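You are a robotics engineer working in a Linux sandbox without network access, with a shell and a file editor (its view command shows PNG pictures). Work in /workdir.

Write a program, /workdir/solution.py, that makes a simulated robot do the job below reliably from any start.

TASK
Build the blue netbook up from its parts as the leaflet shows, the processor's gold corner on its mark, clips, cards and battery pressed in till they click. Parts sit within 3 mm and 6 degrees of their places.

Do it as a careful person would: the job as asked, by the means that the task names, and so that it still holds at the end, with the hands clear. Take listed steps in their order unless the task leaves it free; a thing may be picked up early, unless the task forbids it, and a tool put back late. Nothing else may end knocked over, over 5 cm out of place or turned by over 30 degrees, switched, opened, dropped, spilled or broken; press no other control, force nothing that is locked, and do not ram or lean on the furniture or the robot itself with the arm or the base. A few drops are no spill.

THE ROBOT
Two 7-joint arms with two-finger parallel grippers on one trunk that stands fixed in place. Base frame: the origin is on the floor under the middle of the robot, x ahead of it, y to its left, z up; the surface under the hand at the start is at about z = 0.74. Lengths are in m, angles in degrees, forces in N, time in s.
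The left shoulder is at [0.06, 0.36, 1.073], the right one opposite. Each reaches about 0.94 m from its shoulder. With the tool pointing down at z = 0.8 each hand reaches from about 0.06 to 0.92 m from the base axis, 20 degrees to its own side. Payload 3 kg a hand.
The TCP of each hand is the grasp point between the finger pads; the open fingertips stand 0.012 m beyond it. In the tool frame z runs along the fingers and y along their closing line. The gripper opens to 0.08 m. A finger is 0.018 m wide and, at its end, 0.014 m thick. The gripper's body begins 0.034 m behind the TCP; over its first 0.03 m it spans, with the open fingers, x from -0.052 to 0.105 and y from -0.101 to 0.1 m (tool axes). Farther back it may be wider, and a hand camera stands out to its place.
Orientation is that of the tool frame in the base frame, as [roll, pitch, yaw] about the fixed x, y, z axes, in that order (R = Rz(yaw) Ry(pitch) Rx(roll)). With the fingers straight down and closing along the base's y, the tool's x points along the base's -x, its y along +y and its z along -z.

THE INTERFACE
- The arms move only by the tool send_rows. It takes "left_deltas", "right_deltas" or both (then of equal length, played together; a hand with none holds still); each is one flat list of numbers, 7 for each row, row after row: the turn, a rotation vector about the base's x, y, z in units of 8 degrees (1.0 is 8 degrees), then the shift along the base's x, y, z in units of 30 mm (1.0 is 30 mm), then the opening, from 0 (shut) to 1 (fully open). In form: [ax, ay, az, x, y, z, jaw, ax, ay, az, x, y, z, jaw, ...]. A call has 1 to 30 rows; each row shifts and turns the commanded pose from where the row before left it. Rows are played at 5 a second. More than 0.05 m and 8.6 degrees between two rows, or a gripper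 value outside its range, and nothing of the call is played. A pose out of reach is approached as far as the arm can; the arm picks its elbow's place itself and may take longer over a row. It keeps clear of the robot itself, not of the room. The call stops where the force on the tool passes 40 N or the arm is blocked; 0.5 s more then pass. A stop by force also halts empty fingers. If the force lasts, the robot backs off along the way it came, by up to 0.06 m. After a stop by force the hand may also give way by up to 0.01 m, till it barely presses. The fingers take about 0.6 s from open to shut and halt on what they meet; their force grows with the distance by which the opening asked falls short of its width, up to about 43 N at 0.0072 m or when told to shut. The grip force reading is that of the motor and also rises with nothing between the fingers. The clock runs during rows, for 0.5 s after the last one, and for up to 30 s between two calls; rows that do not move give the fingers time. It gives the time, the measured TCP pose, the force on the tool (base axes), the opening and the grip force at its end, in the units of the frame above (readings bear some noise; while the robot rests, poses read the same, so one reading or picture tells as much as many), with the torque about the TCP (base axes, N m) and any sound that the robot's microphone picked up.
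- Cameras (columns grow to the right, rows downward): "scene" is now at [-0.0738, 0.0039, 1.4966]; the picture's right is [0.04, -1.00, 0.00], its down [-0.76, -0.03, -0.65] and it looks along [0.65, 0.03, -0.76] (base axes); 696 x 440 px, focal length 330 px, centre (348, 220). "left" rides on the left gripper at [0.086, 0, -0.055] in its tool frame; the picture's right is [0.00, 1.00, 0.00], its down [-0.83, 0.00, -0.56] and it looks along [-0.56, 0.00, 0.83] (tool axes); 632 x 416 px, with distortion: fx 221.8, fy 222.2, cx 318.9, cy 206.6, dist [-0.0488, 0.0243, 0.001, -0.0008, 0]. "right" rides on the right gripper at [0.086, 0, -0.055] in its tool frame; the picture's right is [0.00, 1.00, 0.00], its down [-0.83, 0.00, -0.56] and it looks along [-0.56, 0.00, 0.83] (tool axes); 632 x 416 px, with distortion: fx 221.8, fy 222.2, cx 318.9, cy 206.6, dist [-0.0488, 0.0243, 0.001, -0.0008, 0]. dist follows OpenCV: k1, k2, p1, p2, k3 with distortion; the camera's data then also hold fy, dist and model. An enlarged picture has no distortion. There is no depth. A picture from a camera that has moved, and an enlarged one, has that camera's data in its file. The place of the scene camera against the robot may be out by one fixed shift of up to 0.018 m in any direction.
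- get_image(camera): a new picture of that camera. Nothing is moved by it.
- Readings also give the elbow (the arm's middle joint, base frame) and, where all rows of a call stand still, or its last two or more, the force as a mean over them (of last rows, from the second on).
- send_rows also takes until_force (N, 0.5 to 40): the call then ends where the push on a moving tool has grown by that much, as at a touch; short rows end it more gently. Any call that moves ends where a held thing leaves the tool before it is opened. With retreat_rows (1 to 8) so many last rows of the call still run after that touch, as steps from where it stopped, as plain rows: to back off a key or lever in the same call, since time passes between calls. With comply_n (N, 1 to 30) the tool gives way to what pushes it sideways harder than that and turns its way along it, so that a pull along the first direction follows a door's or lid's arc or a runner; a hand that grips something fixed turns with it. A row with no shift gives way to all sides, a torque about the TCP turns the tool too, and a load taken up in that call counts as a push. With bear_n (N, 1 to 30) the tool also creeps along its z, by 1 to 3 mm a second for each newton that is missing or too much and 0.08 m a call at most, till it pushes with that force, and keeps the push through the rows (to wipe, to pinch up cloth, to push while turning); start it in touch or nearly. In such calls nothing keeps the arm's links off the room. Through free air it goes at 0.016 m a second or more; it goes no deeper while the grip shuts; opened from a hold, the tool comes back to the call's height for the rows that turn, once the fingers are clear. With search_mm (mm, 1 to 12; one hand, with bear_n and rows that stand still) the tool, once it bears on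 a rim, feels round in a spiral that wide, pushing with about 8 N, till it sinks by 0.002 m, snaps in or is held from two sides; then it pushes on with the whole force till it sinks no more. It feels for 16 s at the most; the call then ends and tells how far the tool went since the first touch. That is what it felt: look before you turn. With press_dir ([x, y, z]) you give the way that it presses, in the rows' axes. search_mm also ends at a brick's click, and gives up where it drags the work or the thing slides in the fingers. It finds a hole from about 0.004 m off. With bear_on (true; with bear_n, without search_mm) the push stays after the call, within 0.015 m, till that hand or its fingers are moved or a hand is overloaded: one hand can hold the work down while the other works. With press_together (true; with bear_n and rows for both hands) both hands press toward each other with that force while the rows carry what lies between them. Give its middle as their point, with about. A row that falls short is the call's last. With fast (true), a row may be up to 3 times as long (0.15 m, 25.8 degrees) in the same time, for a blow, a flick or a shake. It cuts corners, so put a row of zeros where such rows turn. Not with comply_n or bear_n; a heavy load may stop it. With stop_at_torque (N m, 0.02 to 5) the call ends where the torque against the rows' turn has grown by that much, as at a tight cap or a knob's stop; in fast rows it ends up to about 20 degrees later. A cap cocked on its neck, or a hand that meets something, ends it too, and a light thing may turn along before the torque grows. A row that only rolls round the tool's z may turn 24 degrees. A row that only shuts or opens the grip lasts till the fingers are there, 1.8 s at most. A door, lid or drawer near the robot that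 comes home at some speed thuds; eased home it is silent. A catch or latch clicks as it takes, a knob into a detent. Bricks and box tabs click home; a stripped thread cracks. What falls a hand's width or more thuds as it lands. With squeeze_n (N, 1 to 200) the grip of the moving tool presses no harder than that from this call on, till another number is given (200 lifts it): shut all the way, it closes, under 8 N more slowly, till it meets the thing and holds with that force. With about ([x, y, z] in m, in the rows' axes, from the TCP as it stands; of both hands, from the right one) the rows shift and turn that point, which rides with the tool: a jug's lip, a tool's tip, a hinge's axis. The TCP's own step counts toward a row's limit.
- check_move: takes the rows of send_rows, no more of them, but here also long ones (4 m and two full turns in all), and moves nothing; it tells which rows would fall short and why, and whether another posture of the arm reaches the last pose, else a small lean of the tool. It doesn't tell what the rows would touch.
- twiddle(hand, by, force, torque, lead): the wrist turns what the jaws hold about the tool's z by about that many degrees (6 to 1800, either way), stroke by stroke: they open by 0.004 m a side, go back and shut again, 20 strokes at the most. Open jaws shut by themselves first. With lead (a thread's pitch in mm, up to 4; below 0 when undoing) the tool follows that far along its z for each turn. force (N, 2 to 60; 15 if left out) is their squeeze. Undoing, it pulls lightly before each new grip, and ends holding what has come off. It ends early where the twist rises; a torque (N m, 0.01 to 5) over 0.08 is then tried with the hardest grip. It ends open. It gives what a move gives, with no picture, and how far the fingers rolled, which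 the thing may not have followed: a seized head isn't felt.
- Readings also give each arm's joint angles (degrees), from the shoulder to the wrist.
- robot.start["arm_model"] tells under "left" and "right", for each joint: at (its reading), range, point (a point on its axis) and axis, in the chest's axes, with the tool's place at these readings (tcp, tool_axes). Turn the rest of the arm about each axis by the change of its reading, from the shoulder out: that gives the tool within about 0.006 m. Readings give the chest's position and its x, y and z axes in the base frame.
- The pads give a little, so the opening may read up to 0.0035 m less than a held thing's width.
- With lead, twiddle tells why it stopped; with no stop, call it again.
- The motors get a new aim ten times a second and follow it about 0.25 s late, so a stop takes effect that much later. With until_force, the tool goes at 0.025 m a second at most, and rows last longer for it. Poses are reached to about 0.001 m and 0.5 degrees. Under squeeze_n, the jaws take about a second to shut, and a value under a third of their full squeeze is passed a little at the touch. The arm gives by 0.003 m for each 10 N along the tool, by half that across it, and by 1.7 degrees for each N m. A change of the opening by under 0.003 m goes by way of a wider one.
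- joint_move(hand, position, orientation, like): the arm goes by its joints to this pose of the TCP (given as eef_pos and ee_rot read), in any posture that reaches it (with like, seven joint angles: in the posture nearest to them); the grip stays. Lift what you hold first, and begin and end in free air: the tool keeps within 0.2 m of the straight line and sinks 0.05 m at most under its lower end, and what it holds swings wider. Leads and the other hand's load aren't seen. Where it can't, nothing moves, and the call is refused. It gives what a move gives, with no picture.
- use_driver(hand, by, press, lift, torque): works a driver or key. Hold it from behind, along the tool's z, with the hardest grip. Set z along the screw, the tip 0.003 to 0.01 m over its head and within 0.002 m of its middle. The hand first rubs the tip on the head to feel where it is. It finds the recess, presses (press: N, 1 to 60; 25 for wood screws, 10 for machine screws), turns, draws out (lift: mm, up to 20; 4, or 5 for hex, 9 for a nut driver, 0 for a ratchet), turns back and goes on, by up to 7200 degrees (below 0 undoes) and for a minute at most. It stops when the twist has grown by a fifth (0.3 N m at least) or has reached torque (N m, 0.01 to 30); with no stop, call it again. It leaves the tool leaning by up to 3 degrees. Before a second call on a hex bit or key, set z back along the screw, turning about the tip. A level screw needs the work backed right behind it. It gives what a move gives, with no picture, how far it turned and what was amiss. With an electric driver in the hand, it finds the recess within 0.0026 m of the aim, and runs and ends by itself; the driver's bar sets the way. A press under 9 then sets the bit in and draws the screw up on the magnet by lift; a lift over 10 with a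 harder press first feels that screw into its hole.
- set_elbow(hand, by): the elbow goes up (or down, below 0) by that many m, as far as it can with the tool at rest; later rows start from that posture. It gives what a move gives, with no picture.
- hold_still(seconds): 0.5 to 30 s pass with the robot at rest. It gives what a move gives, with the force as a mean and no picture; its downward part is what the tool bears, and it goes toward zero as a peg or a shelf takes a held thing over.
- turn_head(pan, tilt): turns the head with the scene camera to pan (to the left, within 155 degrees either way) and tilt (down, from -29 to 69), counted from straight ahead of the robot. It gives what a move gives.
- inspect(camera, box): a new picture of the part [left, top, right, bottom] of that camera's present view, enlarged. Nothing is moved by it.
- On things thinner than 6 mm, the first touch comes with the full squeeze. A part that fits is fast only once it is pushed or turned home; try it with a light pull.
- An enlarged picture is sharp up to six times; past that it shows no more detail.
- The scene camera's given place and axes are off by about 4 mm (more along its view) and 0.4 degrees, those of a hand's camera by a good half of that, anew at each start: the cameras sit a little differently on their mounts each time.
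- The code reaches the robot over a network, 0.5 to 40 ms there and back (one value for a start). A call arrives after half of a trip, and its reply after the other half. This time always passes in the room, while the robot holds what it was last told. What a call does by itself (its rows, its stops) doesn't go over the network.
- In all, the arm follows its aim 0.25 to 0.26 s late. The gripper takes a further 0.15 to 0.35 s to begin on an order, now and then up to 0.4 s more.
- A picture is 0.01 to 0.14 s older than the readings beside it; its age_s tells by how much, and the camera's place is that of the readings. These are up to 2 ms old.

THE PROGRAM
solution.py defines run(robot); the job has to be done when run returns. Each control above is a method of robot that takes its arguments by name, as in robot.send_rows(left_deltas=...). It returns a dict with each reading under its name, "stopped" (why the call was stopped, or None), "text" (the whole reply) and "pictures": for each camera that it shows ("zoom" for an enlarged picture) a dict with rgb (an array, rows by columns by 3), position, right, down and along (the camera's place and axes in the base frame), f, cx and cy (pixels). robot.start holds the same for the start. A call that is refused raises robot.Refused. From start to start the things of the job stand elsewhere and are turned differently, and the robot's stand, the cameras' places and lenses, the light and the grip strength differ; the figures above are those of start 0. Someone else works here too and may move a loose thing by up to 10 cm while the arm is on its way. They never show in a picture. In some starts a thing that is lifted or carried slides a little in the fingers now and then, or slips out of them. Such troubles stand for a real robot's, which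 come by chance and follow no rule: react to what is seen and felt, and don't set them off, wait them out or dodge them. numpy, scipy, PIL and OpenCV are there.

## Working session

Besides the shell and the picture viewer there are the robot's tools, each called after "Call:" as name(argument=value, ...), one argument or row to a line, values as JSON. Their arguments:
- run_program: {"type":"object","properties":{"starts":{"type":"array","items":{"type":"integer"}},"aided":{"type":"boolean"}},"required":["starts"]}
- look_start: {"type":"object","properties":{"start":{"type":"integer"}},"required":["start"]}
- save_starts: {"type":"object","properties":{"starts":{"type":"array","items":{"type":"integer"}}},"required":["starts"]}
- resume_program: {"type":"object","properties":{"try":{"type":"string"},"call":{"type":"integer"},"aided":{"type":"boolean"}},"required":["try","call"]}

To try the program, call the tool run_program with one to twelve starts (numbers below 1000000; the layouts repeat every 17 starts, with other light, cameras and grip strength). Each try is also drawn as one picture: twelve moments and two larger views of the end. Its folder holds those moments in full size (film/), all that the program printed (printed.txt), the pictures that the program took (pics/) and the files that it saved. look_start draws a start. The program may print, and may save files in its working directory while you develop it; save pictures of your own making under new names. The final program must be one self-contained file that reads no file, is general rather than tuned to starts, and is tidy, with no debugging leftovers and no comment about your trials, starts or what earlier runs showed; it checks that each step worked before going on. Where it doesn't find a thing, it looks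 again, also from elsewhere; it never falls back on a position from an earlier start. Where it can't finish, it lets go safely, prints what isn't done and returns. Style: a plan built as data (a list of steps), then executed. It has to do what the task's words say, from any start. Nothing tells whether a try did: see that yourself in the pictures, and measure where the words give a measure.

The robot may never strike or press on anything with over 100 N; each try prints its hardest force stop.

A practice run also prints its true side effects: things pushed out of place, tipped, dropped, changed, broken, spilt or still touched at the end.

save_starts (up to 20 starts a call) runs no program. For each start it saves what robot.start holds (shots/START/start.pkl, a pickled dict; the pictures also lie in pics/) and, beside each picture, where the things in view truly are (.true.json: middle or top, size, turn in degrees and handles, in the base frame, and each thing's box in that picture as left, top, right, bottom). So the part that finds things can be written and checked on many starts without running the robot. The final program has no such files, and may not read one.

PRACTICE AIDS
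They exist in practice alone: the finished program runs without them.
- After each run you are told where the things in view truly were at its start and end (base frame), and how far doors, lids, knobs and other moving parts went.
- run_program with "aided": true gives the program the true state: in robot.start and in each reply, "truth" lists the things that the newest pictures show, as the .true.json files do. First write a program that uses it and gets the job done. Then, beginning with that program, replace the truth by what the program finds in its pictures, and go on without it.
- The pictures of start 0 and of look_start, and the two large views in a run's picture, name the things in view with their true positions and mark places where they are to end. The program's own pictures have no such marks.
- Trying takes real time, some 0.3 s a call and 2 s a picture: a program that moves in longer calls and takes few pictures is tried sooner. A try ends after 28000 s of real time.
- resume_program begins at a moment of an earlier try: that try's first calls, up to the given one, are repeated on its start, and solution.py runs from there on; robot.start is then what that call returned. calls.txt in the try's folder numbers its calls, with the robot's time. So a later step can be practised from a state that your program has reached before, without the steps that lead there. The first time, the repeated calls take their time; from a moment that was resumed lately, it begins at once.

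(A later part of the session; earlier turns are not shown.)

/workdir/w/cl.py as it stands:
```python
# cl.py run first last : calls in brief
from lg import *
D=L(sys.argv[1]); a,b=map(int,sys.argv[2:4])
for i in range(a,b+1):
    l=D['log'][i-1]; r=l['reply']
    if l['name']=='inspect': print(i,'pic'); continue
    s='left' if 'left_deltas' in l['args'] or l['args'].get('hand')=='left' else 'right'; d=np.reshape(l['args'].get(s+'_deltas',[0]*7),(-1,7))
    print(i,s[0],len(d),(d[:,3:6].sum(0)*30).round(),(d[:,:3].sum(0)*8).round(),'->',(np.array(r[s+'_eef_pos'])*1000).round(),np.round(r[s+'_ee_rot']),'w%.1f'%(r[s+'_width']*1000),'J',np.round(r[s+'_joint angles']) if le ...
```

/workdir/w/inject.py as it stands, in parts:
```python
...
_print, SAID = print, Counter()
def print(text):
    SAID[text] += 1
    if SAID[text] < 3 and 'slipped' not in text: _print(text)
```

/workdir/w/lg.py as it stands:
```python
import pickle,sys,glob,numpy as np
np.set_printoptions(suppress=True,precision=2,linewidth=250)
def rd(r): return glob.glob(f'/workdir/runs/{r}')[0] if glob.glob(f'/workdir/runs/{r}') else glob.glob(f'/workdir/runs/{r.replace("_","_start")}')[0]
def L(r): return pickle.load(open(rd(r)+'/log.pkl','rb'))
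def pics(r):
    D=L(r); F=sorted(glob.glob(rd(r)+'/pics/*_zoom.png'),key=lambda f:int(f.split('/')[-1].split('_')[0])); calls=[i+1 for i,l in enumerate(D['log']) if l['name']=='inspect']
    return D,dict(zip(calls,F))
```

Call:
run_program(
  starts=[0,9,12,7],
)

```text
start 0: the program ran to its end; ended at 584 s after 406 calls; force stops 0; side effects: none; picture: runs/032_start0/film.png
truly, at the start (base frame, m): blue netbook chassis middle [0.514, 0.105, 0.753], turned -151.0 degrees; green main board middle [0.73, 0.097, 0.758], turned -92.0 degrees; netbook processor middle [0.609, -0.142, 0.753], turned -113.0 degrees; blower fan middle [0.671, 0.388, 0.745], turned 138.0 degrees; blower fan middle [0.636, 0.297, 0.745], turned -97.0 degrees; copper heat sink middle [0.507, 0.366, 0.746], turned 6.0 degrees; purple usb board middle [0.563, -0.248, 0.755], turned -113.0 degrees; yellow clock cell middle [0.586, -0.195, 0.753], turned -113.0 degrees; grey netbook speaker middle [0.72, -0.181, 0.745], turned 168.0 degrees; grey netbook speaker middle [0.822, -0.213, 0.745], turned 136.0 degrees; red retaining clip middle [0.739, -0.138, 0.743], turned 15.0 degrees; red retaining clip middle [0.716, -0.049, 0.743], turned 76.0 degrees; blue memory module middle [0.5, -0.106, 0.753], turned -113.0 degrees; blue memory module middle [0.463, -0.193, 0.753], turned -113.0 degrees; black storage card middle [0.554, -0.126, 0.753], turned -113.0 degrees; red wireless card middle [0.518, -0.209, 0.753], turned -113.0 degrees
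truly, at the end (base frame, m): blue netbook chassis middle [0.516, 0.105, 0.753], turned -151.0 degrees; green main board middle [0.511, 0.114, 0.758], turned -151.0 degrees; netbook processor middle [0.511, 0.113, 0.757], turned -151.0 degrees; blower fan middle [0.574, 0.083, 0.755], turned -151.0 degrees; blower fan middle [0.505, 0.045, 0.755], turned -150.0 degrees; copper heat sink middle [0.53, 0.079, 0.757], turned -151.0 degrees; purple usb board middle [0.563, -0.248, 0.755], turned -113.0 degrees; yellow clock cell middle [0.586, -0.195, 0.753], turned -113.0 degrees; grey netbook speaker middle [0.72, -0.181, 0.745], turned 168.0 degrees; grey netbook speaker middle [0.822, -0.213, 0.745], turned 136.0 degrees; red retaining clip middle [0.739, -0.138, 0.743], turned 15.0 degrees; red retaining clip middle [0.716, -0.049, 0.743], turned 76.0 degrees; blue memory module middle [0.5, -0.106, 0.753], turned -113.0 degrees; blue memory module middle [0.463, -0.193, 0.753], turned -113.0 degrees; black storage card middle [0.554, -0.126, 0.753], turned -113.0 degrees; red wireless card middle [0.518, -0.209, 0.753], turned -113.0 degrees
Setback: the hand doesn't get there.
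Setback: the hand doesn't get there.
olution.py", line 1802, in run
    try: _run(Spy(robot))
         ~~~~^^^^^^^^^^^^
  File "solution.py", line 1767, in run
    undone = [f'the {step.part} is not in' for step in dropwhile(builder.perform, PLAN)]
                                                       ~~~~~~~~~^^^^^^^^^^^^^^^^^^^^^^^
  File "solution.py", line 1829, in _perf
    if not _perform(self, step): note('STEP FAILED', step.part); print('STEP FAILED', step.part)
                                                                 ~~~~~^^^^^^^^^^^^^^^^^^^^^^^^^^
TypeError: print() takes 1 positional argument but 2 were given

real 732 cpu 125 calls 406

start 9: the program ran to its end; ended at 2201 s after 1435 calls; force stops 0; side effects: none; picture: runs/032_start9/film.png
truly, at the start (base frame, m): blue netbook chassis middle [0.455, 0.01, 0.753], turned 176.0 degrees; green main board middle [0.734, 0.029, 0.758], turned -101.0 degrees; netbook processor middle [0.656, -0.152, 0.753], turned -90.0 degrees; blower fan middle [0.673, 0.281, 0.745], turned 151.0 degrees; blower fan middle [0.637, 0.172, 0.745], turned -88.0 degrees; copper heat sink middle [0.429, 0.256, 0.749], turned -15.0 degrees; purple usb board middle [0.657, -0.268, 0.755], turned -90.0 degrees; yellow clock cell middle [0.657, -0.21, 0.753], turned -90.0 degrees; grey netbook speaker middle [0.403, -0.157, 0.745], turned 121.0 degrees; grey netbook speaker middle [0.812, -0.35, 0.745], turned -108.0 degrees; red retaining clip middle [0.698, -0.37, 0.743], turned -152.0 degrees; red retaining clip middle [0.635, -0.08, 0.743], turned -44.0 degrees; blue memory module middle [0.542, -0.164, 0.753], turned -90.0 degrees; blue memory module middle [0.543, -0.258, 0.753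], turned -90.0 degrees; black storage card middle [0.599, -0.161, 0.753], turned -90.0 degrees; red wireless card middle [0.6, -0.251, 0.753], turned -90.0 degrees
truly, at the end (base frame, m): blue netbook chassis middle [0.455, 0.009, 0.753], turned 176.0 degrees; green main board middle [0.456, 0.018, 0.758], turned 176.0 degrees; netbook processor middle [0.456, 0.018, 0.757], turned 176.0 degrees; blower fan middle [0.491, -0.04, 0.755], turned 175.0 degrees; blower fan middle [0.412, -0.035, 0.755], turned 177.0 degrees; copper heat sink middle [0.453, -0.021, 0.757], turned 176.0 degrees; purple usb board middle [0.657, -0.268, 0.755], turned -90.0 degrees; yellow clock cell middle [0.657, -0.21, 0.753], turned -90.0 degrees; grey netbook speaker middle [0.403, -0.157, 0.745], turned 121.0 degrees; grey netbook speaker middle [0.812, -0.35, 0.745], turned -108.0 degrees; red retaining clip middle [0.698, -0.37, 0.743], turned -152.0 degrees; red retaining clip middle [0.524, 0.146, 0.743], turned -94.0 degrees; blue memory module middle [0.542, -0.164, 0.753], turned -90.0 degrees; blue memory module middle [0.543, -0.258, 0.753], turned -90.0 degrees; black storage card middle [0.599, -0.161, 0.753], turned -90.0 degrees; red wireless card middle [0.6, -0.251, 0.753], turned -90.0 degrees
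Setback: the fan slipped out of the fingers.
Setback: the fan slipped out of the fingers.
Setback: the fan wasn't gripped.
Setback: the fan isn't seen under the hand.
Setback: the fan isn't seen under the hand.
Setback: the clip slipped out of the fingers.
Setback: the clip doesn't click.
Setback: the clip doesn't click.
olution.py", line 1802, in run
    try: _run(Spy(robot))
         ~~~~^^^^^^^^^^^^
  File "solution.py", line 1767, in run
    undone = [f'the {step.part} is not in' for step in dropwhile(builder.perform, PLAN)]
                                                       ~~~~~~~~~^^^^^^^^^^^^^^^^^^^^^^^
  File "solution.py", line 1829, in _perf
    if not _perform(self, step): note('STEP FAILED', step.part); print('STEP FAILED', step.part)
                                                                 ~~~~~^^^^^^^^^^^^^^^^^^^^^^^^^^
TypeError: print() takes 1 positional argument but 2 were given

real 2915 cpu 514 calls 1435

start 12: the program ran to its end; ended at 1630 s after 1084 calls; force stops 0; side effects: none; picture: runs/032_start12/film.png
truly, at the start (base frame, m): blue netbook chassis middle [0.547, 0.049, 0.753], turned -179.0 degrees; green main board middle [0.791, -0.021, 0.758], turned -85.0 degrees; netbook processor middle [0.66, -0.096, 0.753], turned -81.0 degrees; blower fan middle [0.642, 0.294, 0.745], turned -102.0 degrees; blower fan middle [0.785, 0.194, 0.745], turned -85.0 degrees; copper heat sink middle [0.433, 0.238, 0.747], turned -89.0 degrees; purple usb board middle [0.678, -0.21, 0.755], turned -81.0 degrees; yellow clock cell middle [0.669, -0.153, 0.753], turned -81.0 degrees; grey netbook speaker middle [0.851, -0.189, 0.745], turned 174.0 degrees; grey netbook speaker middle [0.767, -0.276,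 0.745], turned 34.0 degrees; red retaining clip middle [0.775, -0.167, 0.743], turned 32.0 degrees; red retaining clip middle [0.511, -0.286, 0.743], turned -70.0 degrees; blue memory module middle [0.549, -0.124, 0.753], turned -81.0 degrees; blue memory module middle [0.564, -0.217, 0.753], turned -81.0 degrees; black storage card middle [0.605, -0.112, 0.753], turned -81.0 degrees; red wireless card middle [0.619, -0.201, 0.753], turned -81.0 degrees
truly, at the end (base frame, m): blue netbook chassis middle [0.551, 0.048, 0.753], turned -179.0 degrees; green main board middle [0.551, 0.058, 0.758], turned -179.0 degrees; netbook processor middle [0.551, 0.057, 0.757], turned -179.0 degrees; blower fan middle [0.591, 0.002, 0.755], turned 180.0 degrees; blower fan middle [0.512, 0.001, 0.755], turned -179.0 degrees; copper heat sink middle [0.552, 0.017, 0.757], turned -179.0 degrees; purple usb board middle [0.654, -0.014, 0.76], turned -179.0 degrees; yellow clock cell middle [0.653, 0.015, 0.76], turned -49.0 degrees; grey netbook speaker middle [0.655, 0.116, 0.755], turned 1.0 degrees; grey netbook speaker middle [0.445, 0.112, 0.755], turned -179.0 degrees; red retaining clip middle [0.577, 0.058, 0.764], turned 63.0 degrees; red retaining clip middle [0.525, 0.057, 0.764], turned 36.0 degrees; blue memory module middle [0.621, 0.052, 0.758], turned -180.0 degrees; blue memory module middle [0.481, 0.051, 0.758], turned -179.0 degrees; black storage card middle [0.451, -0.019, 0.762], turned -179.0 degrees; red wireless card middle [0.45, 0.012, 0.762], turned -179.0 degrees
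All the parts are in.
real 2029 cpu 288 calls 1084

start 7: the program ran to its end; ended at 1683 s after 1329 calls; force stops 0; side effects: lt clip0 is still touched; picture: runs/032_start7/film.png
truly, at the start (base frame, m): blue netbook chassis middle [0.564, 0.014, 0.753], turned -88.0 degrees; green main board middle [0.761, 0.011, 0.758], turned -85.0 degrees; netbook processor middle [0.657, -0.17, 0.753], turned -90.0 degrees; blower fan middle [0.663, 0.34, 0.745], turned 22.0 degrees; blower fan middle [0.662, 0.259, 0.745], turned -77.0 degrees; copper heat sink middle [0.518, 0.288, 0.75], turned -25.0 degrees; purple usb board middle [0.656, -0.286, 0.755], turned -90.0 degrees; yellow clock cell middle [0.657, -0.228, 0.753], turned -90.0 degrees; grey netbook speaker middle [0.746, -0.357, 0.745], turned 163.0 degrees; grey netbook speaker middle [0.873, -0.247, 0.745], turned -116.0 degrees; red retaining clip middle [0.72, -0.312, 0.743], turned 154.0 degrees; red retaining clip middle [0.728, -0.161, 0.743], turned -52.0 degrees; blue memory module middle [0.543, -0.181, 0.753], turned -90.0 degrees; blue memory module middle [0.542, -0.275, 0.753], turned -90.0 degrees; black storage card middle [0.6, -0.178, 0.753], turned -90.0 degrees; red wireless card middle [0.599, -0.268, 0.753], turned -90.0 degrees
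truly, at the end (base frame, m): blue netbook chassis middle [0.543, 0.014, 0.753], turned -89.0 degrees; green main board middle [0.53, 0.024, 0.763], turned -89.0 degrees; netbook processor middle [0.53, 0.024, 0.761], turned -89.0 degrees; blower fan middle [0.589, 0.055, 0.755], turned -89.0 degrees; blower fan middle [0.59, -0.025, 0.755], turned -89.0 degrees; copper heat sink middle [0.571, 0.025, 0.76], turned -89.0 degrees; purple usb board middle [0.656, -0.286, 0.755], turned -90.0 degrees; yellow clock cell middle [0.657, -0.228, 0.753], turned -90.0 degrees; grey netbook speaker middle [0.746, -0.357, 0.745], turned 163.0 degrees; grey netbook speaker middle [0.873, -0.247, 0.745], turned -116.0 degrees; red retaining clip middle [0.529, -0.011, 0.785], turned 46.0 degrees; red retaining clip middle [0.53, 0.05, 0.769], turned 144.0 degrees; blue memory module middle [0.543, -0.181, 0.753], turned -90.0 degrees; blue memory module middle [0.542, -0.275, 0.753], turned -90.0 degrees; black storage card middle [0.6, -0.178, 0.753], turned -90.0 degrees; red wireless card middle [0.599, -0.268, 0.753], turned -90.0 degrees
Setback: the clip isn't seen under the hand.
Setback: the clip doesn't click.
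Setback: the clip doesn't click.
olution.py", line 1802, in run
    try: _run(Spy(robot))
         ~~~~^^^^^^^^^^^^
  File "solution.py", line 1767, in run
    undone = [f'the {step.part} is not in' for step in dropwhile(builder.perform, PLAN)]
                                                       ~~~~~~~~~^^^^^^^^^^^^^^^^^^^^^^^
  File "solution.py", line 1829, in _perf
    if not _perform(self, step): note('STEP FAILED', step.part); print('STEP FAILED', step.part)
                                                                 ~~~~~^^^^^^^^^^^^^^^^^^^^^^^^^^
TypeError: print() takes 1 positional argument but 2 were given

real 2540 cpu 218 calls 1329
```

```bash
cd /workdir/w; sed -i 's/^def print(text):/def print(*a):\n    text = " ".join(map(str, a))/' flip.py inject.py; f(){ grep -v "three\|close\| seen\|follow\|in hand\| seek\|press\| lower"; }; echo "== 0"; awk '/STEP clip/{c=1} c{print}' ../runs/032_start0/notes.txt | f | cut -c1-130 | head -5; python3 cl.py 032_0 365 368 J | cut -c1-330; echo "== flips"; for s in 0 9 12 7; do grep "FLIP\|righting\|STEP" ../runs/032_start$s/notes.txt | awk '{printf "%s ", ($3=="STEP")?"| "$4:($3=="INJECT"?"F":"r")} END{print ""}'; done; echo "== 7"; awk '/STEP clip/{c=1} c{print}' ../runs/032_start7/notes.txt | f | cut -c1-130 | head -24
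```

```text
== 0
 346  536 STEP clip (-26, 0, 8.7)
 349  540 SETBACK the hand doesn't get there
 352  543 SETBACK the hand doesn't get there
 355  545 SETBACK the hand doesn't get there
 358  547 SETBACK the hand doesn't get there
365 l 2 [ 41. -35. -14.] [-0.  0. -8.] -> [659. -24. 842.] [180.  -0.  41.] w13.3 J [164. -92. -91.  82. -92.  89. -74.]   left hand out of reach, approached as far as the arm can: row 1 (row 1: joint 1 at its end (1 is at the shoulder); short by 0.028 m and 4.0 degrees)
366 l 1 [0 0 0] [0 0 0] -> [659. -24. 842.] [180.  -0.  41.] w13.3 J [164. -92. -91.  82. -92.  89. -74.]   left hand out of reach, approached as far as the arm can: row 1
367 l 6 [ 41. -35. -14.] [-0.  0. -8.] -> [659. -24. 842.] [180.  -0.  41.] w13.3 J [164. -92. -91.  82. -92.  89. -74.]   left hand out of reach, approached as far as the arm can: row 1 (row 1: joint 1 at its end (1 is at the shoulder); short by 0.009 m and 1.0 degrees)
368 l 2 [ 41. -35. -14.] [-0.  0. -8.] -> [659. -24. 842.] [180.  -0.  41.] w13.3 J [164. -92. -91.  82. -92.  89. -74.]   left hand out of reach, approached as far as the arm can: row 1 (row 1: joint 1 at its end (1 is at the shoulder); short by 0.028 m and 4.0 degrees)
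== flips
| main | processor | fan F | fan r | heat | clip | FAILED r 
| main | processor F | fan F | fan r r r r r r r r r r | heat | clip F | FAILED r 
| main | processor | fan F | fan F r | heat | clip | clip | memory | memory F r | wireless F | storage | clock | USB F r | speaker F r | speaker F | battery 
| main | processor | fan F | fan r | heat | clip F | clip F | FAILED r 
== 7
 327  505 STEP clip (-26, 0, 8.7)
 336  520  examine clip 0.82 [ 727.78 -161.29   -0.11    1.15   -1.29    0.  ] 1.73 0.56
 336  520 INJECT FLIP clip (0, 0, 1, 0, 12) 12.00 96.93
 347  534  examine clip 0.00 [ 727.79 -161.28    0.      0.      0.      0.  ] 0.00 -0.60
 360  551  examine clip 0.95 [ 780.39 -190.75    0.22    0.38   -0.76    0.01] 0.85 0.65
 360  551  move right 4.95 (0, 0, 1, 0, 12) 8.00 0 0
 367  561  grip -0.70 [ 0.18 -0.07 -0.76  0.1  -0.3  -0.  ] [ 0.6 -0.1  0.5]
 391  589  examine clip 0.54 [ 550.47   45.45   26.54   -6.3     5.33 -162.23] 5.75 0.55
 391  589  tumbled 0.71 [ 551.27   44.69   27.28   -0.82    1.82 -162.46] 1.39 1.27
 391  589  seat clip [-2.66 -4.12  6.96 -1.34 -0.4  -0.  ] False
 394  595  touch [ 3.71  1.48  7.48  1.02 -0.18 -0.03] [0.5 0.9 1.5] ['snap'] 1
 395  598  slid [-0.37 -0.11  6.98  1.02 -0.28 -0.03] [-0.2  1.7  4.4] ['snap'] 1
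 406  609  examine clip 0.82 [ 551.09   42.13   27.13   -0.82    3.32 -162.44] 2.38 0.64
 406  609  tumbled 0.83 [ 551.06   42.14   27.17   -1.      3.75 -162.43] 2.70 1.46
 406  609  seat clip [-1.66 -1.61  6.84 -2.69 -0.31  0.  ] True
 406  609 STEP clip (26, 0, 8.7)
 412  619  examine clip 0.93 [ 720.62 -312.48   -0.15   -1.53   -1.33   -0.  ] 2.02 0.72
 412  619 INJECT FLIP clip (0, 0, 1, 0, 12) 23.00 110.02
 421  633  grip -0.70 [-0.8   0.55  0.35 -0.05 -0.18 -0.11] [-1.1  0.1 -0.3]
 440  666  examine clip 0.97 [ 377.41 -310.73    0.2    -1.29    1.34    0.02] 1.86 0.67
 440  666  move right 0.01 (0, 0, 1, 0, 12) 0.00 0 0
 450  680  grip -0.90 [-0.41  0.25 -0.1   0.1  -0.3   0.18] [0.6 0.1 0.2]
 489  714 SETBACK the clip doesn't click
 501  733  examine clip 0.94 [430.63 -19.88   0.6    0.76   1.57  14.81] 1.74 0.51
```

```bash
cd /workdir/w; awk '$1>=367 && $1<=385' ../runs/032_start7/notes.txt | grep -v follow | cut -c1-130; awk '/STEP clip/{c=1} c{print}' ../runs/032_start9/notes.txt | grep "examine\|SETB\|FLIP\|lower" | cut -c1-130 | head -9; python3 - <<'E'
from lg import *
import cv2
ims=[]
for r,ks in (('032_7',(336,360,364,440,445,501)),('032_9',())):
    D,F=pics(r)
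    if not ks:
        ks=[f['call'] for f in D['fits'] if f['name']=='clip' and f['by']=='take'][::2][:6]
    for k in ks:
        k=min(F,key=lambda c:abs(c-k)); im=cv2.imread(F[k]); r_=im[...,2].astype(int)-im[...,1]; ys,xs=np.nonzero(r_>60); y,x=(int(np.median(ys)),int(np.median(xs))) if len(ys) else (200,300)
        im=cv2.resize(cv2.getRectSubPix(im,(130,130),(x,y)),(200,200),interpolation=cv2.INTER_CUBIC); cv2.putText(im,str(k),(2,14),0,.5,(0,255,255),1); ims.append(im)
cv2.imwrite('a.png',np.vstack([np.hstack(ims[:6]),np.hstack(ims[6:12])]))
E
```

```text
 367  561  grip -0.70 [ 0.18 -0.07 -0.76  0.1  -0.3  -0.  ] [ 0.6 -0.1  0.5]
 373  570   in hand 0.66 [ 0.01 -0.15  0.06  0.01 -0.96 -0.  ]
 377  573   in hand 0.66 [ 0.02 -0.16  0.04  0.01 -1.38  0.  ]
 380  578   lower 0 [-0.03 -0.25  1.8  -0.2   0.2   0.02] [-0.1  0.1  0.1] [] 0
 381  579   lower 0 [-0.1  -0.14  0.8  -0.1   0.1   0.02] [ 0.  -0.1 -0.6] ['snap'] 1
 512 1036  examine clip 0.87 [635.48 -80.4    0.61  -0.54  -0.53  -0.  ] 0.76 0.57
 512 1036 INJECT FLIP clip (0, 0, 1, 0, 12) 23.00 108.76
 545 1095  examine clip 0.94 [ 328.26 -281.87    0.43   -0.83   -0.82    0.02] 1.17 0.62
 558 1123 SETBACK the clip slipped out of the fingers
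 573 1150  examine clip 0.94 [ 351.06 -236.46    0.46    0.15    1.37    0.03] 1.38 0.54
 593 1172   lower 0 [ 0.16 -0.21  4.8  -0.28 -0.15 -0.05] [-0.1  0.1 -0.6] [] 0
 594 1174   lower 0 [ 0.07  0.05  4.71 -0.28 -0.15 -0.05] [0.1 0.8 1.1] [] 0
 602 1180   lower 0 [ 1.24  0.83  5.29 -0.3   0.06 -0.06] [0.6 0.1 1.4] [] 0
 603 1181   lower 0 [ 1.82  0.88  5.19 -0.3   0.06 -0.06] [-0.2  0.   0.6] [] 0
```

View /workdir/w/a.png

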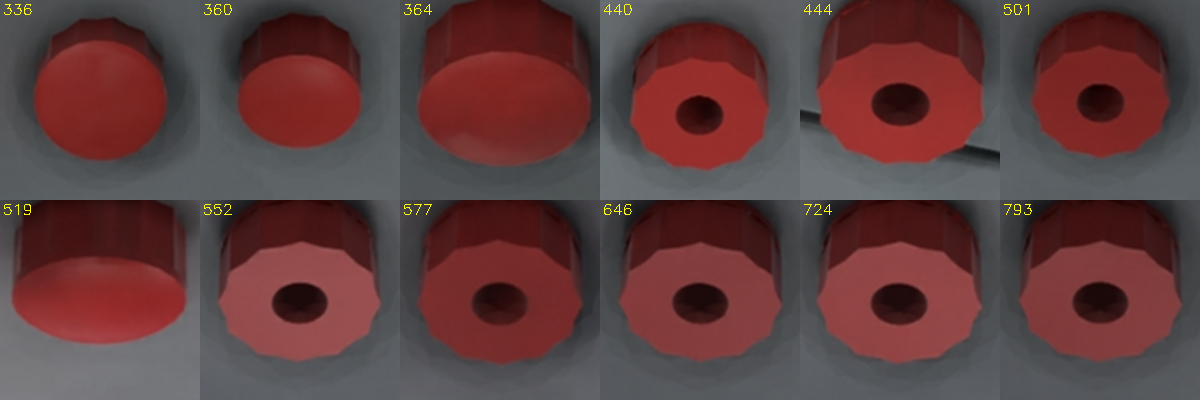

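```bash
cd /workdir && ls && wc -l src/* && cat build.sh final.sh && cat src/a_shapes.py
```

```text
build.sh
final.sh
old
pics
runs
shots
solution.py
src
start0
w
  304 src/a_shapes.py
  271 src/b_vision.py
  180 src/c_arm.py
   67 src/d_plan.py
  391 src/e_bench.py
  270 src/f_ways.py
  290 src/g_build.py
   38 src/z_debug.py
 1811 total
#!/bin/bash
cd /workdir; cat src/[a-y]_*.py src/z_debug.py "$@" > solution.py; python3 -c "import ast;ast.parse(open('solution.py').read())" && wc -l solution.py
#!/bin/bash
cd /workdir; cat src/[a-y]_*.py | grep -v -E '^\s*note\(|# dev$' > solution.py
python3 - <<'P'
import ast,re
s=open('/workdir/solution.py').read(); t=ast.parse(s)
print(len(s.splitlines()),'lines; longest',max(map(len,s.splitlines())),'; note/six:',re.findall(r'\b(?:note|six)\(',s))
used={n.id for n in ast.walk(t) if isinstance(n,ast.Name) and isinstance(n.ctx,ast.Load)}|{n.attr for n in ast.walk(t) if isinstance(n,ast.Attribute) and isinstance(n.ctx,ast.Load)}
for n in ast.walk(t):
    if isinstance(n,(ast.FunctionDef,ast.ClassDef)) and n.name not in used and n.name not in('run','__init__'): print('unused def',n.name)
    if isinstance(n,(ast.Import,ast.ImportFrom)):
        for a in n.names:
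            if (a.asname or a.name) not in used: print('unused import',a.name)
    if isinstance(n,ast.FunctionDef):
        ld={m.id for m in ast.walk(n) if isinstance(m,ast.Name) and isinstance(m.ctx,ast.Load)}
        st={m.id for m in ast.walk(n) if isinstance(m,ast.Name) and isinstance(m.ctx,ast.Store)}|{a.arg for a in n.args.args}
        if st-ld-{'_','self'}: print('unused in',n.name,st-ld-{'_','self'})
    if isinstance(n,ast.Attribute) and isinstance(n.ctx,ast.Store) and n.attr not in used: print('unused attr',n.attr)
for n in t.body:
    if isinstance(n,ast.Assign):
        for m in ast.walk(n):
            if isinstance(m,ast.Name) and isinstance(m.ctx,ast.Store) and m.id not in used: print('unused global',m.id)
import builtins
defined={n.id for n in ast.walk(t) if isinstance(n,ast.Name) and isinstance(n.ctx,ast.Store)}|{n.name for n in ast.walk(t) if isinstance(n,(ast.FunctionDef,ast.ClassDef,ast.ExceptHandler))}|{a.arg for a in ast.walk(t) if isinstance(a,ast.arg)}|{(a.asname or a.name) for a in ast.walk(t) if isinstance(a,ast.alias)}|set(dir(builtins))
print('undefined',{n.id for n in ast.walk(t) if isinstance(n,ast.Name)}-defined)
P
"""Build the blue netbook up from its parts.

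PLAN lists the leaflet's steps. The hand cameras survey the table, and each part is found by fitting the edges of its
shape to the pictures. For each step the robot looks at the part, does what it needs next (carry it, lay it down for
another grip, slide it or press it) and looks again, till the part is seen in its seat and, if it has a latch, has been
heard to click.

Lengths are in mm, angles in degrees, poses are 4 x 4 matrices in the base frame.
"""
import re
from collections import Counter
from dataclasses import dataclass, field
from functools import partial
from itertools import cycle, dropwhile, islice, product, takewhile
from operator import attrgetter, itemgetter

import cv2
import numpy as np
from numpy.linalg import inv, norm
from scipy.ndimage import gaussian_filter1d
from scipy.optimize import least_squares
from scipy.spatial import ConvexHull
from scipy.spatial.transform import Rotation

TABLE = 740.0  # the height of the table top
TRAY = 11.0  # how far over it the parts on a tray lie
ZENITH = np.array([0, 0, 1e4])


# ---------------------------------------------------------------- poses

def wrap(angle):
    return (angle + 180) % 360 - 180


def turn(vector):
    return Rotation.from_rotvec(vector, degrees=True).as_matrix()


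def turn_of(matrix):
    return Rotation.from_matrix(matrix).as_rotvec(degrees=True)


def rigid(position, rotation):
    pose = np.eye(4)
    pose[:3, :3], pose[:3, 3] = rotation, position
    return pose


def at(x=0, y=0, z=0, yaw=0):
    return rigid((x, y, z), turn([0, 0, yaw]))


def twist(change):
    """The pose of a shift (three numbers) and a rotation vector (three more)."""
    return rigid(change[:3], turn(change[3:6]))


def apply(pose, points):
    return np.asarray(points) @ pose[:3, :3].T + pose[:3, 3]


def yaw_of(pose):
    return np.degrees(np.arctan2(pose[1, 0] - pose[0, 1], pose[0, 0] + pose[1, 1]))


def raised(pose, height):
    return at(z=height) @ pose


def levelled(pose):
    return at(*pose[:3, 3], yaw_of(pose))


def tilt_of(pose):
    return np.degrees(np.arccos(np.clip(pose[2, 2], -1, 1)))


def level_grid(xs, ys, z):
    return np.stack(np.meshgrid(xs, ys, [float(z)]), -1)[:, :, 0]


# ---------------------------------------------------------------- shapes of the parts

GROUND, SHADE, UNKNOWN = (165, 167, 168), (26, 24, 26), (np.nan,) * 3
BLUE, FLOOR, BLACK, WHITE = (70, 90, 140), (138, 135, 136), (52, 51, 52), (238, 230, 220)
GREEN, GOLD, YELLOW, BROWN = (58, 105, 68), (195, 160, 85), (245, 195, 60), (75, 55, 40)
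GREY, DARK, SILVER, COPPER = (100, 100, 104), (80, 78, 80), (175, 175, 180), (175, 95, 42)
RED, PURPLE, NAVY, RUST, FINS = (198, 60, 55), (100, 68, 142), (60, 88, 155), (165, 62, 58), (130, 62, 28)


def prism(outline, low, high, colour):
    """A convex upright solid, as (top corners, bottom corners, colour)."""
    ones = np.ones(len(outline))
    return np.c_[outline, high * ones], np.c_[outline, low * ones], colour


def box(x0, x1, y0, y1, low, high, colour):
    return prism([(x0, y0), (x1, y0), (x1, y1), (x0, y1)], low, high, colour)


def arc(x, y, rx, ry, first=0, last=337.5, count=16):
    angles = np.radians(np.linspace(first, last, count))
    return [(x + rx * np.cos(a), y + ry * np.sin(a)) for a in angles]


def disc(x, y, radius, low, high, colour):
    return prism(arc(x, y, radius * 1.012, radius * 1.012), low, high, colour)


def rounded(half_x, half_y, radius):
    x, y = half_x - radius, half_y - radius
    corners = ((x, y), (-x, y), (-x, -y), (x, -y))
    return [p for k, c in enumerate(corners) for p in arc(*c, radius, radius, 90 * k, 90 * k + 90, 4)]


def guides(x, y, half_x, half_y, leg, low, high, colour, wall=2.0):
    """The four L-shaped corner guides round a seat of that half size."""
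    solids = []
    for sx in (-1, 1):
        for sy in (-1, 1):
            cx, cy = x + sx * (half_x + wall), y + sy * (half_y + wall)
            solids += [box(cx, cx - sx * leg, cy, cy - sy * wall, low, high, colour),
                       box(cx, cx - sx * wall, cy, cy - sy * leg, low, high, colour)]
    return solids


def slot(x, y, half_x, half_y, low):
    """The rails, guides and connector that take a card."""
    rails = [box(x + s * (half_x - 7), x + s * (half_x - 1), y - half_y + 1, y + half_y - 1,
                 low, low + 4, BLACK) for s in (-1, 1)]
    plug = box(x - half_x + 5, x + half_x - 5, y + half_y + 0.5, y + half_y + 4, low, low + 5, WHITE)
    return rails + [plug] + guides(x, y, half_x + 0.3, half_y + 0.3, 7, low, low + 6.6, BLACK)


def chassis_solids():
    def rim(y):
        return np.interp(y, (-92.5, 33), (14.8, 26.7))

    def ring(half_x, half_y, radius):
        points = rounded(half_x, half_y, radius)
        return points[:8] + [(-half_x, 33)] + points[8:] + [(half_x, 33)]

    outer, inner = ring(135.1, 92.6, 8), ring(131, 88.3, 4)
    solids = [prism(inner, 0, 10.4, FLOOR), box(76, 126, 20, 84, 10, 16, BLUE), disc(-102, 34, 12.4, 10, 20.2, BLACK)]
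    for k in range(len(outer)):
        quad = np.array([outer[k - 1], outer[k], inner[k], inner[k - 1]])
        solids.append(prism(quad, 1, rim(quad[:, 1]), BLUE))
    pins = [(-121, 56, 1.7, 23.2), (-85, 72, 1.7, 23.2), (-121, 56, 3.8, 17), (-85, 72, 3.8, 17),
            (-121, 72, 2.5, 17), (-85, 56, 2.5, 17), (112, 10, 1.7, 19), (-112, 10, 1.7, 19), (-112, -30, 1.7, 19),
            *((x, 26.1, 1.7, 19) for x in (-62, -18, 18, 62)), *((x, -66, 1.7, 19) for x in (-124, -86, 86, 124))]
    solids += [prism(arc(x, y, r, r, 0, 300, 6), top - 6.2, top, UNKNOWN) for x, y, r, top in pins]
    solids += guides(0, -64, 75.3, 21.3, 10, 10, 14.5, UNKNOWN)
    return solids + slot(101, 66, 21, 11, 16) + slot(101, 35, 15, 11, 16)


def board_solids():
    solids = [box(-120, 120, -28, 28, 0, 1.6, GREEN), box(-18, 18, -18, 18, 1.6, 3.6, BROWN),
              box(-13.3, 13.3, -13.3, 13.3, 3.6, 3.85, GOLD), box(20, 34, -27.7, -22.1, 1.6, 3.9, WHITE),
              prism([(-14.3, -14.3), (-5.3, -14.3), (-14.3, -5.3)], 3.6, 3.9, YELLOW),
              prism([(-17.8, -18.2), (-23.2, -18.2), (-17.8, -23.5)], 1.6, 1.65, YELLOW)]
    for x, y in ((112, 20), (-112, 20), (-112, -20)):
        solids += [disc(x, y, 3.9, 1.6, 1.62, GOLD), disc(x, y, 2.1, 1.6, 1.64, GREY)]
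    for x in (-91.4, -61.4, 52.7, 82.8):
        solids.append(box(x, x + 9, -23.8, -14.8, 1.6, 3.1, GREY))
    for x in (-76.4, -46.4, 37.7, 67.7):
        solids.append(box(x, x + 9, -23.8, -14.8, 1.6, 2.4, BLACK))
    for s in (-1, 1):
        solids += slot(70 * s, 6, 34, 15, 0.02) + [disc(26 * s, 0, 3.2, 1.6, 7.0, GREY)]
        solids.append(prism(arc(26 * s, 0, 1.7, 1.7, 0, 300, 6), 7, 13, UNKNOWN))
    return solids + guides(0, 0, 15.3, 15.3, 9.9, 3.6, 5.4, BROWN)


def processor_solids():
    return [box(-15, 15, -15, 15, 0, 1.3, GREEN), prism(rounded(11.4, 11.4, 2), 1.3, 3.0, SILVER),
            prism([(-15, -15), (-5, -15), (-15, -5)], 1.3, 3.4, YELLOW)]


def fan_solids():
    body = prism([(26, 25), (-26, 25)] + arc(0, 0, 26, 25, 180, 360, 13), 0, 10, DARK)
    ears = [disc(22 * s, -20.8, 4.6, 0, 3.4, DARK) for s in (-1, 1)]
    return [body, *ears, disc(0, 0, 18.8, 10, 10.02, SHADE), disc(0, 0, 6.9, 10, 10.04, WHITE)]


def sink_solids():
    solids = [box(-16.1, 16.1, -16.1, 16.1, 0, 2, COPPER), box(-5.1, 5.1, -12, 90, 3.2, 3.6, COPPER),
              box(-65.3, 65.3, 85.6, 95.4, 3.2, 3.6, COPPER), box(-65.2, 65.2, 84.7, 96.3, -10.4, 2.6, FINS)]
    for s in (-1, 1):
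        solids += [box(16 * s, 26 * s, -3.5, 3.5, 0, 1.6, SILVER), disc(26 * s, 0, 5.3, 0, 1.6, SILVER)]
    return solids


def card_solids(half_x, half_y, colour, chip_x, chip_y, label_x, label_y):
    return [box(-half_x, half_x, -half_y, half_y, 1.2, 2.4, colour), box(-chip_x, chip_x, *chip_y, 0, 3.6, BLACK),
            box(-label_x, label_x, *label_y, 3.6, 3.62, WHITE),
            *(box(1.5 - half_x, half_x - 1.5, half_y - 4.3, half_y - 0.2, z, z + 0.02, GOLD) for z in (1.18, 2.4))]


def usb_solids():
    solids = [box(-23, 23, -13, 13, 0, 1.6, PURPLE), box(7, 12, -11, 2, 1.6, 3.3, WHITE)]
    for s in (-1, 1):
        solids += [box(-11.1, 4.1, 0.7 * s, 12.2 * s, 1.6, 6.9, SILVER),
                   disc(18 * s, 8 * s, 3.9, 1.6, 1.62, GOLD), disc(18 * s, 8 * s, 2.2, 1.6, 1.64, BLACK)]
    return solids


def speaker_solids():
    ears = [disc(19 * s, 0, 4.7, 0, 4.4, NAVY) for s in (-1, 1)]
    return [prism(rounded(15, 11, 3), 0, 9.5, DARK), *ears, prism(rounded(11.7, 7.7, 7), 9.5, 9.8, BLACK),
            prism(rounded(7.3, 3.8, 3.6), 9.8, 10.05, SILVER)]


def battery_solids():
    return [box(-75, 75, -21, 21, 0, 10.4, BLACK), box(20, 34, 25, 31, 4, 9, WHITE),
            box(32.5, 57, -12.5, 5.5, 10.4, 10.42, WHITE)]


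class Shape:
    """A set of coloured convex solids. shade: how bright their sides are.

    points, tangents: strung along their edges. surface: those points, and more all over their tops.
    """

    def __init__(self, solids, shade=0.42):
        self.solids, self.shade, corners = solids, shade, [np.vstack(solid[:2]) for solid in solids]
        hulls = [np.unique(ConvexHull(c).equations.round(5), axis=0) for c in corners]
        most = max(map(len, hulls))
        self.planes = np.array([np.resize(h, (most, 4)) for h in hulls])
        self.bounds = np.array([(c.min(0), c.max(0)) for c in corners])
        self.colours = np.array([solid[2] for solid in solids], float)
        self.low, self.high = self.bounds[:, 0].min(0), self.bounds[:, 1].max(0)
        self.middle = (self.low + self.high) / 2
        self.radius = max(norm(c[:, :2] - self.middle[:2], axis=1).max() for c in corners)
        spacing = np.clip(self.radius / 35, 0.6, 2.5)
        points, tangents = [], []
        for top, bottom, _ in solids:
            for loop in (top, bottom) if top[0, 2] - bottom[0, 2] > 0.5 else (top,):
                for a, b in zip(loop, np.roll(loop, 1, axis=0)):
                    count = max(1, round(norm(b - a) / spacing))
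                    points += [a + (b - a) * (k + 0.5) / count for k in range(count)]
                    tangents += [(b - a) / norm(b - a)] * count
        self.points, self.tangents = np.array(points), np.array(tangents)
        grid = level_grid(*(np.arange(self.low[k] + 3, self.high[k], 6) for k in (0, 1)), 0).reshape(-1, 3)
        grid[:, 2] = ZENITH[2] * (1 - self.cast(ZENITH, grid - ZENITH)[0])
        self.surface = np.vstack([self.points, grid[np.isfinite(grid[:, 2])]])

    def cast(self, origin, rays, up=(0, 0, 1)):
        """Where each ray first meets the shape, in lengths of the ray, and the colour there, lit from up."""
        centres, radii = self.bounds.mean(1) - origin, norm(self.bounds[:, 1] - self.bounds[:, 0], axis=1) / 2
        along = rays / norm(rays, axis=1, keepdims=True) @ centres.T
        ray, solid = np.nonzero((centres ** 2).sum(1) - along ** 2 < radii ** 2)
        slope = np.einsum('pkj,pj->pk', self.planes[solid, :, :3], rays[ray]) + 1e-12
        cross = -(self.planes[..., :3] @ origin + self.planes[..., 3])[solid] / slope
        entries = np.where(slope < 0, cross, 0)
        enter, leave = entries.max(1, initial=0), np.where(slope > 0, cross, np.inf).min(1, initial=np.inf)
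        hits = np.flatnonzero(enter < leave)
        hits = hits[np.argsort(-enter[hits])]
        facing_up = self.planes[solid[hits], entries[hits].argmax(1), :3] @ up > 0.5
        depth, colour = np.full(len(rays), np.inf), np.tile(np.float64(GROUND), (len(rays), 1))
        depth[ray[hits]] = enter[hits]
        colour[ray[hits]] = self.colours[solid[hits]] * np.where(facing_up, 1, self.shade)[:, None]
        return depth, colour


def joined(bodies):
    """Posed shapes as one shape."""
    return Shape([(apply(pose, top), apply(pose, bottom), colour)
                  for shape, pose in bodies for top, bottom, colour in shape.solids])


def cast(bodies, origin, rays, backdrop=()):
    """Where each ray first meets one of the posed shapes, and the colour there, or else that of the backdrop."""
    depth, ways = np.full(len(rays), np.inf), rays / norm(rays, axis=1, keepdims=True)
    colour = cast(backdrop, origin, rays)[1] if backdrop else np.tile(np.float64(GROUND), (len(rays), 1))
    for shape, pose in bodies:
        middle = apply(pose, shape.middle) - origin
        near = np.flatnonzero(middle @ middle - (ways @ middle) ** 2 < norm(shape.high - shape.middle) ** 2)
        d, c = shape.cast(apply(inv(pose), origin), rays[near] @ pose[:3, :3], pose[2, :3])
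        first = d < depth[near]
        depth[near[first]], colour[near[first]] = d[first], c[first]
    return depth, colour


SHAPES = {
    'chassis': Shape(chassis_solids()),
    'main board': Shape(board_solids()),
    'processor': Shape(processor_solids()),
    'fan': Shape(fan_solids()),
    'heat sink': Shape(sink_solids()),
    'clip': Shape([disc(0, 0, 5.9, 0, 5.6, RED)]),
    'memory module': Shape(card_solids(34, 15, NAVY, 32.5, (-14.2, 8.7), 20.5, (-9.8, 1.2))),
    'wireless card': Shape(card_solids(15, 11, RUST, 13.5, (-10, 5), 9, (-7.3, 0.7))),
    'storage card': Shape(card_solids(21, 11, BLACK, 19.5, (-10, 5), 12.5, (-7.5, 0.5))),
    'clock cell': Shape([disc(0, 0, 9.9, 0, 3.2, YELLOW)], shade=0.9),
    'USB board': Shape(usb_solids()),
    'speaker': Shape(speaker_solids()),
    'battery': Shape(battery_solids()),
}


FINGER = Shape([box(-9.5, 9.5, 0, 15, -0.3, 19, UNKNOWN),
                (box(-11, 11, 8, 28, 0, 37, UNKNOWN)[0], box(-9.5, 9.5, 0, 15, 17, 0, UNKNOWN)[1], UNKNOWN),
                box(-11, 11, 8, 28, 36, 50, UNKNOWN)])
PALM = Shape([box(-13.5, 36, -101, 101, 46.3, 110, UNKNOWN)])
```

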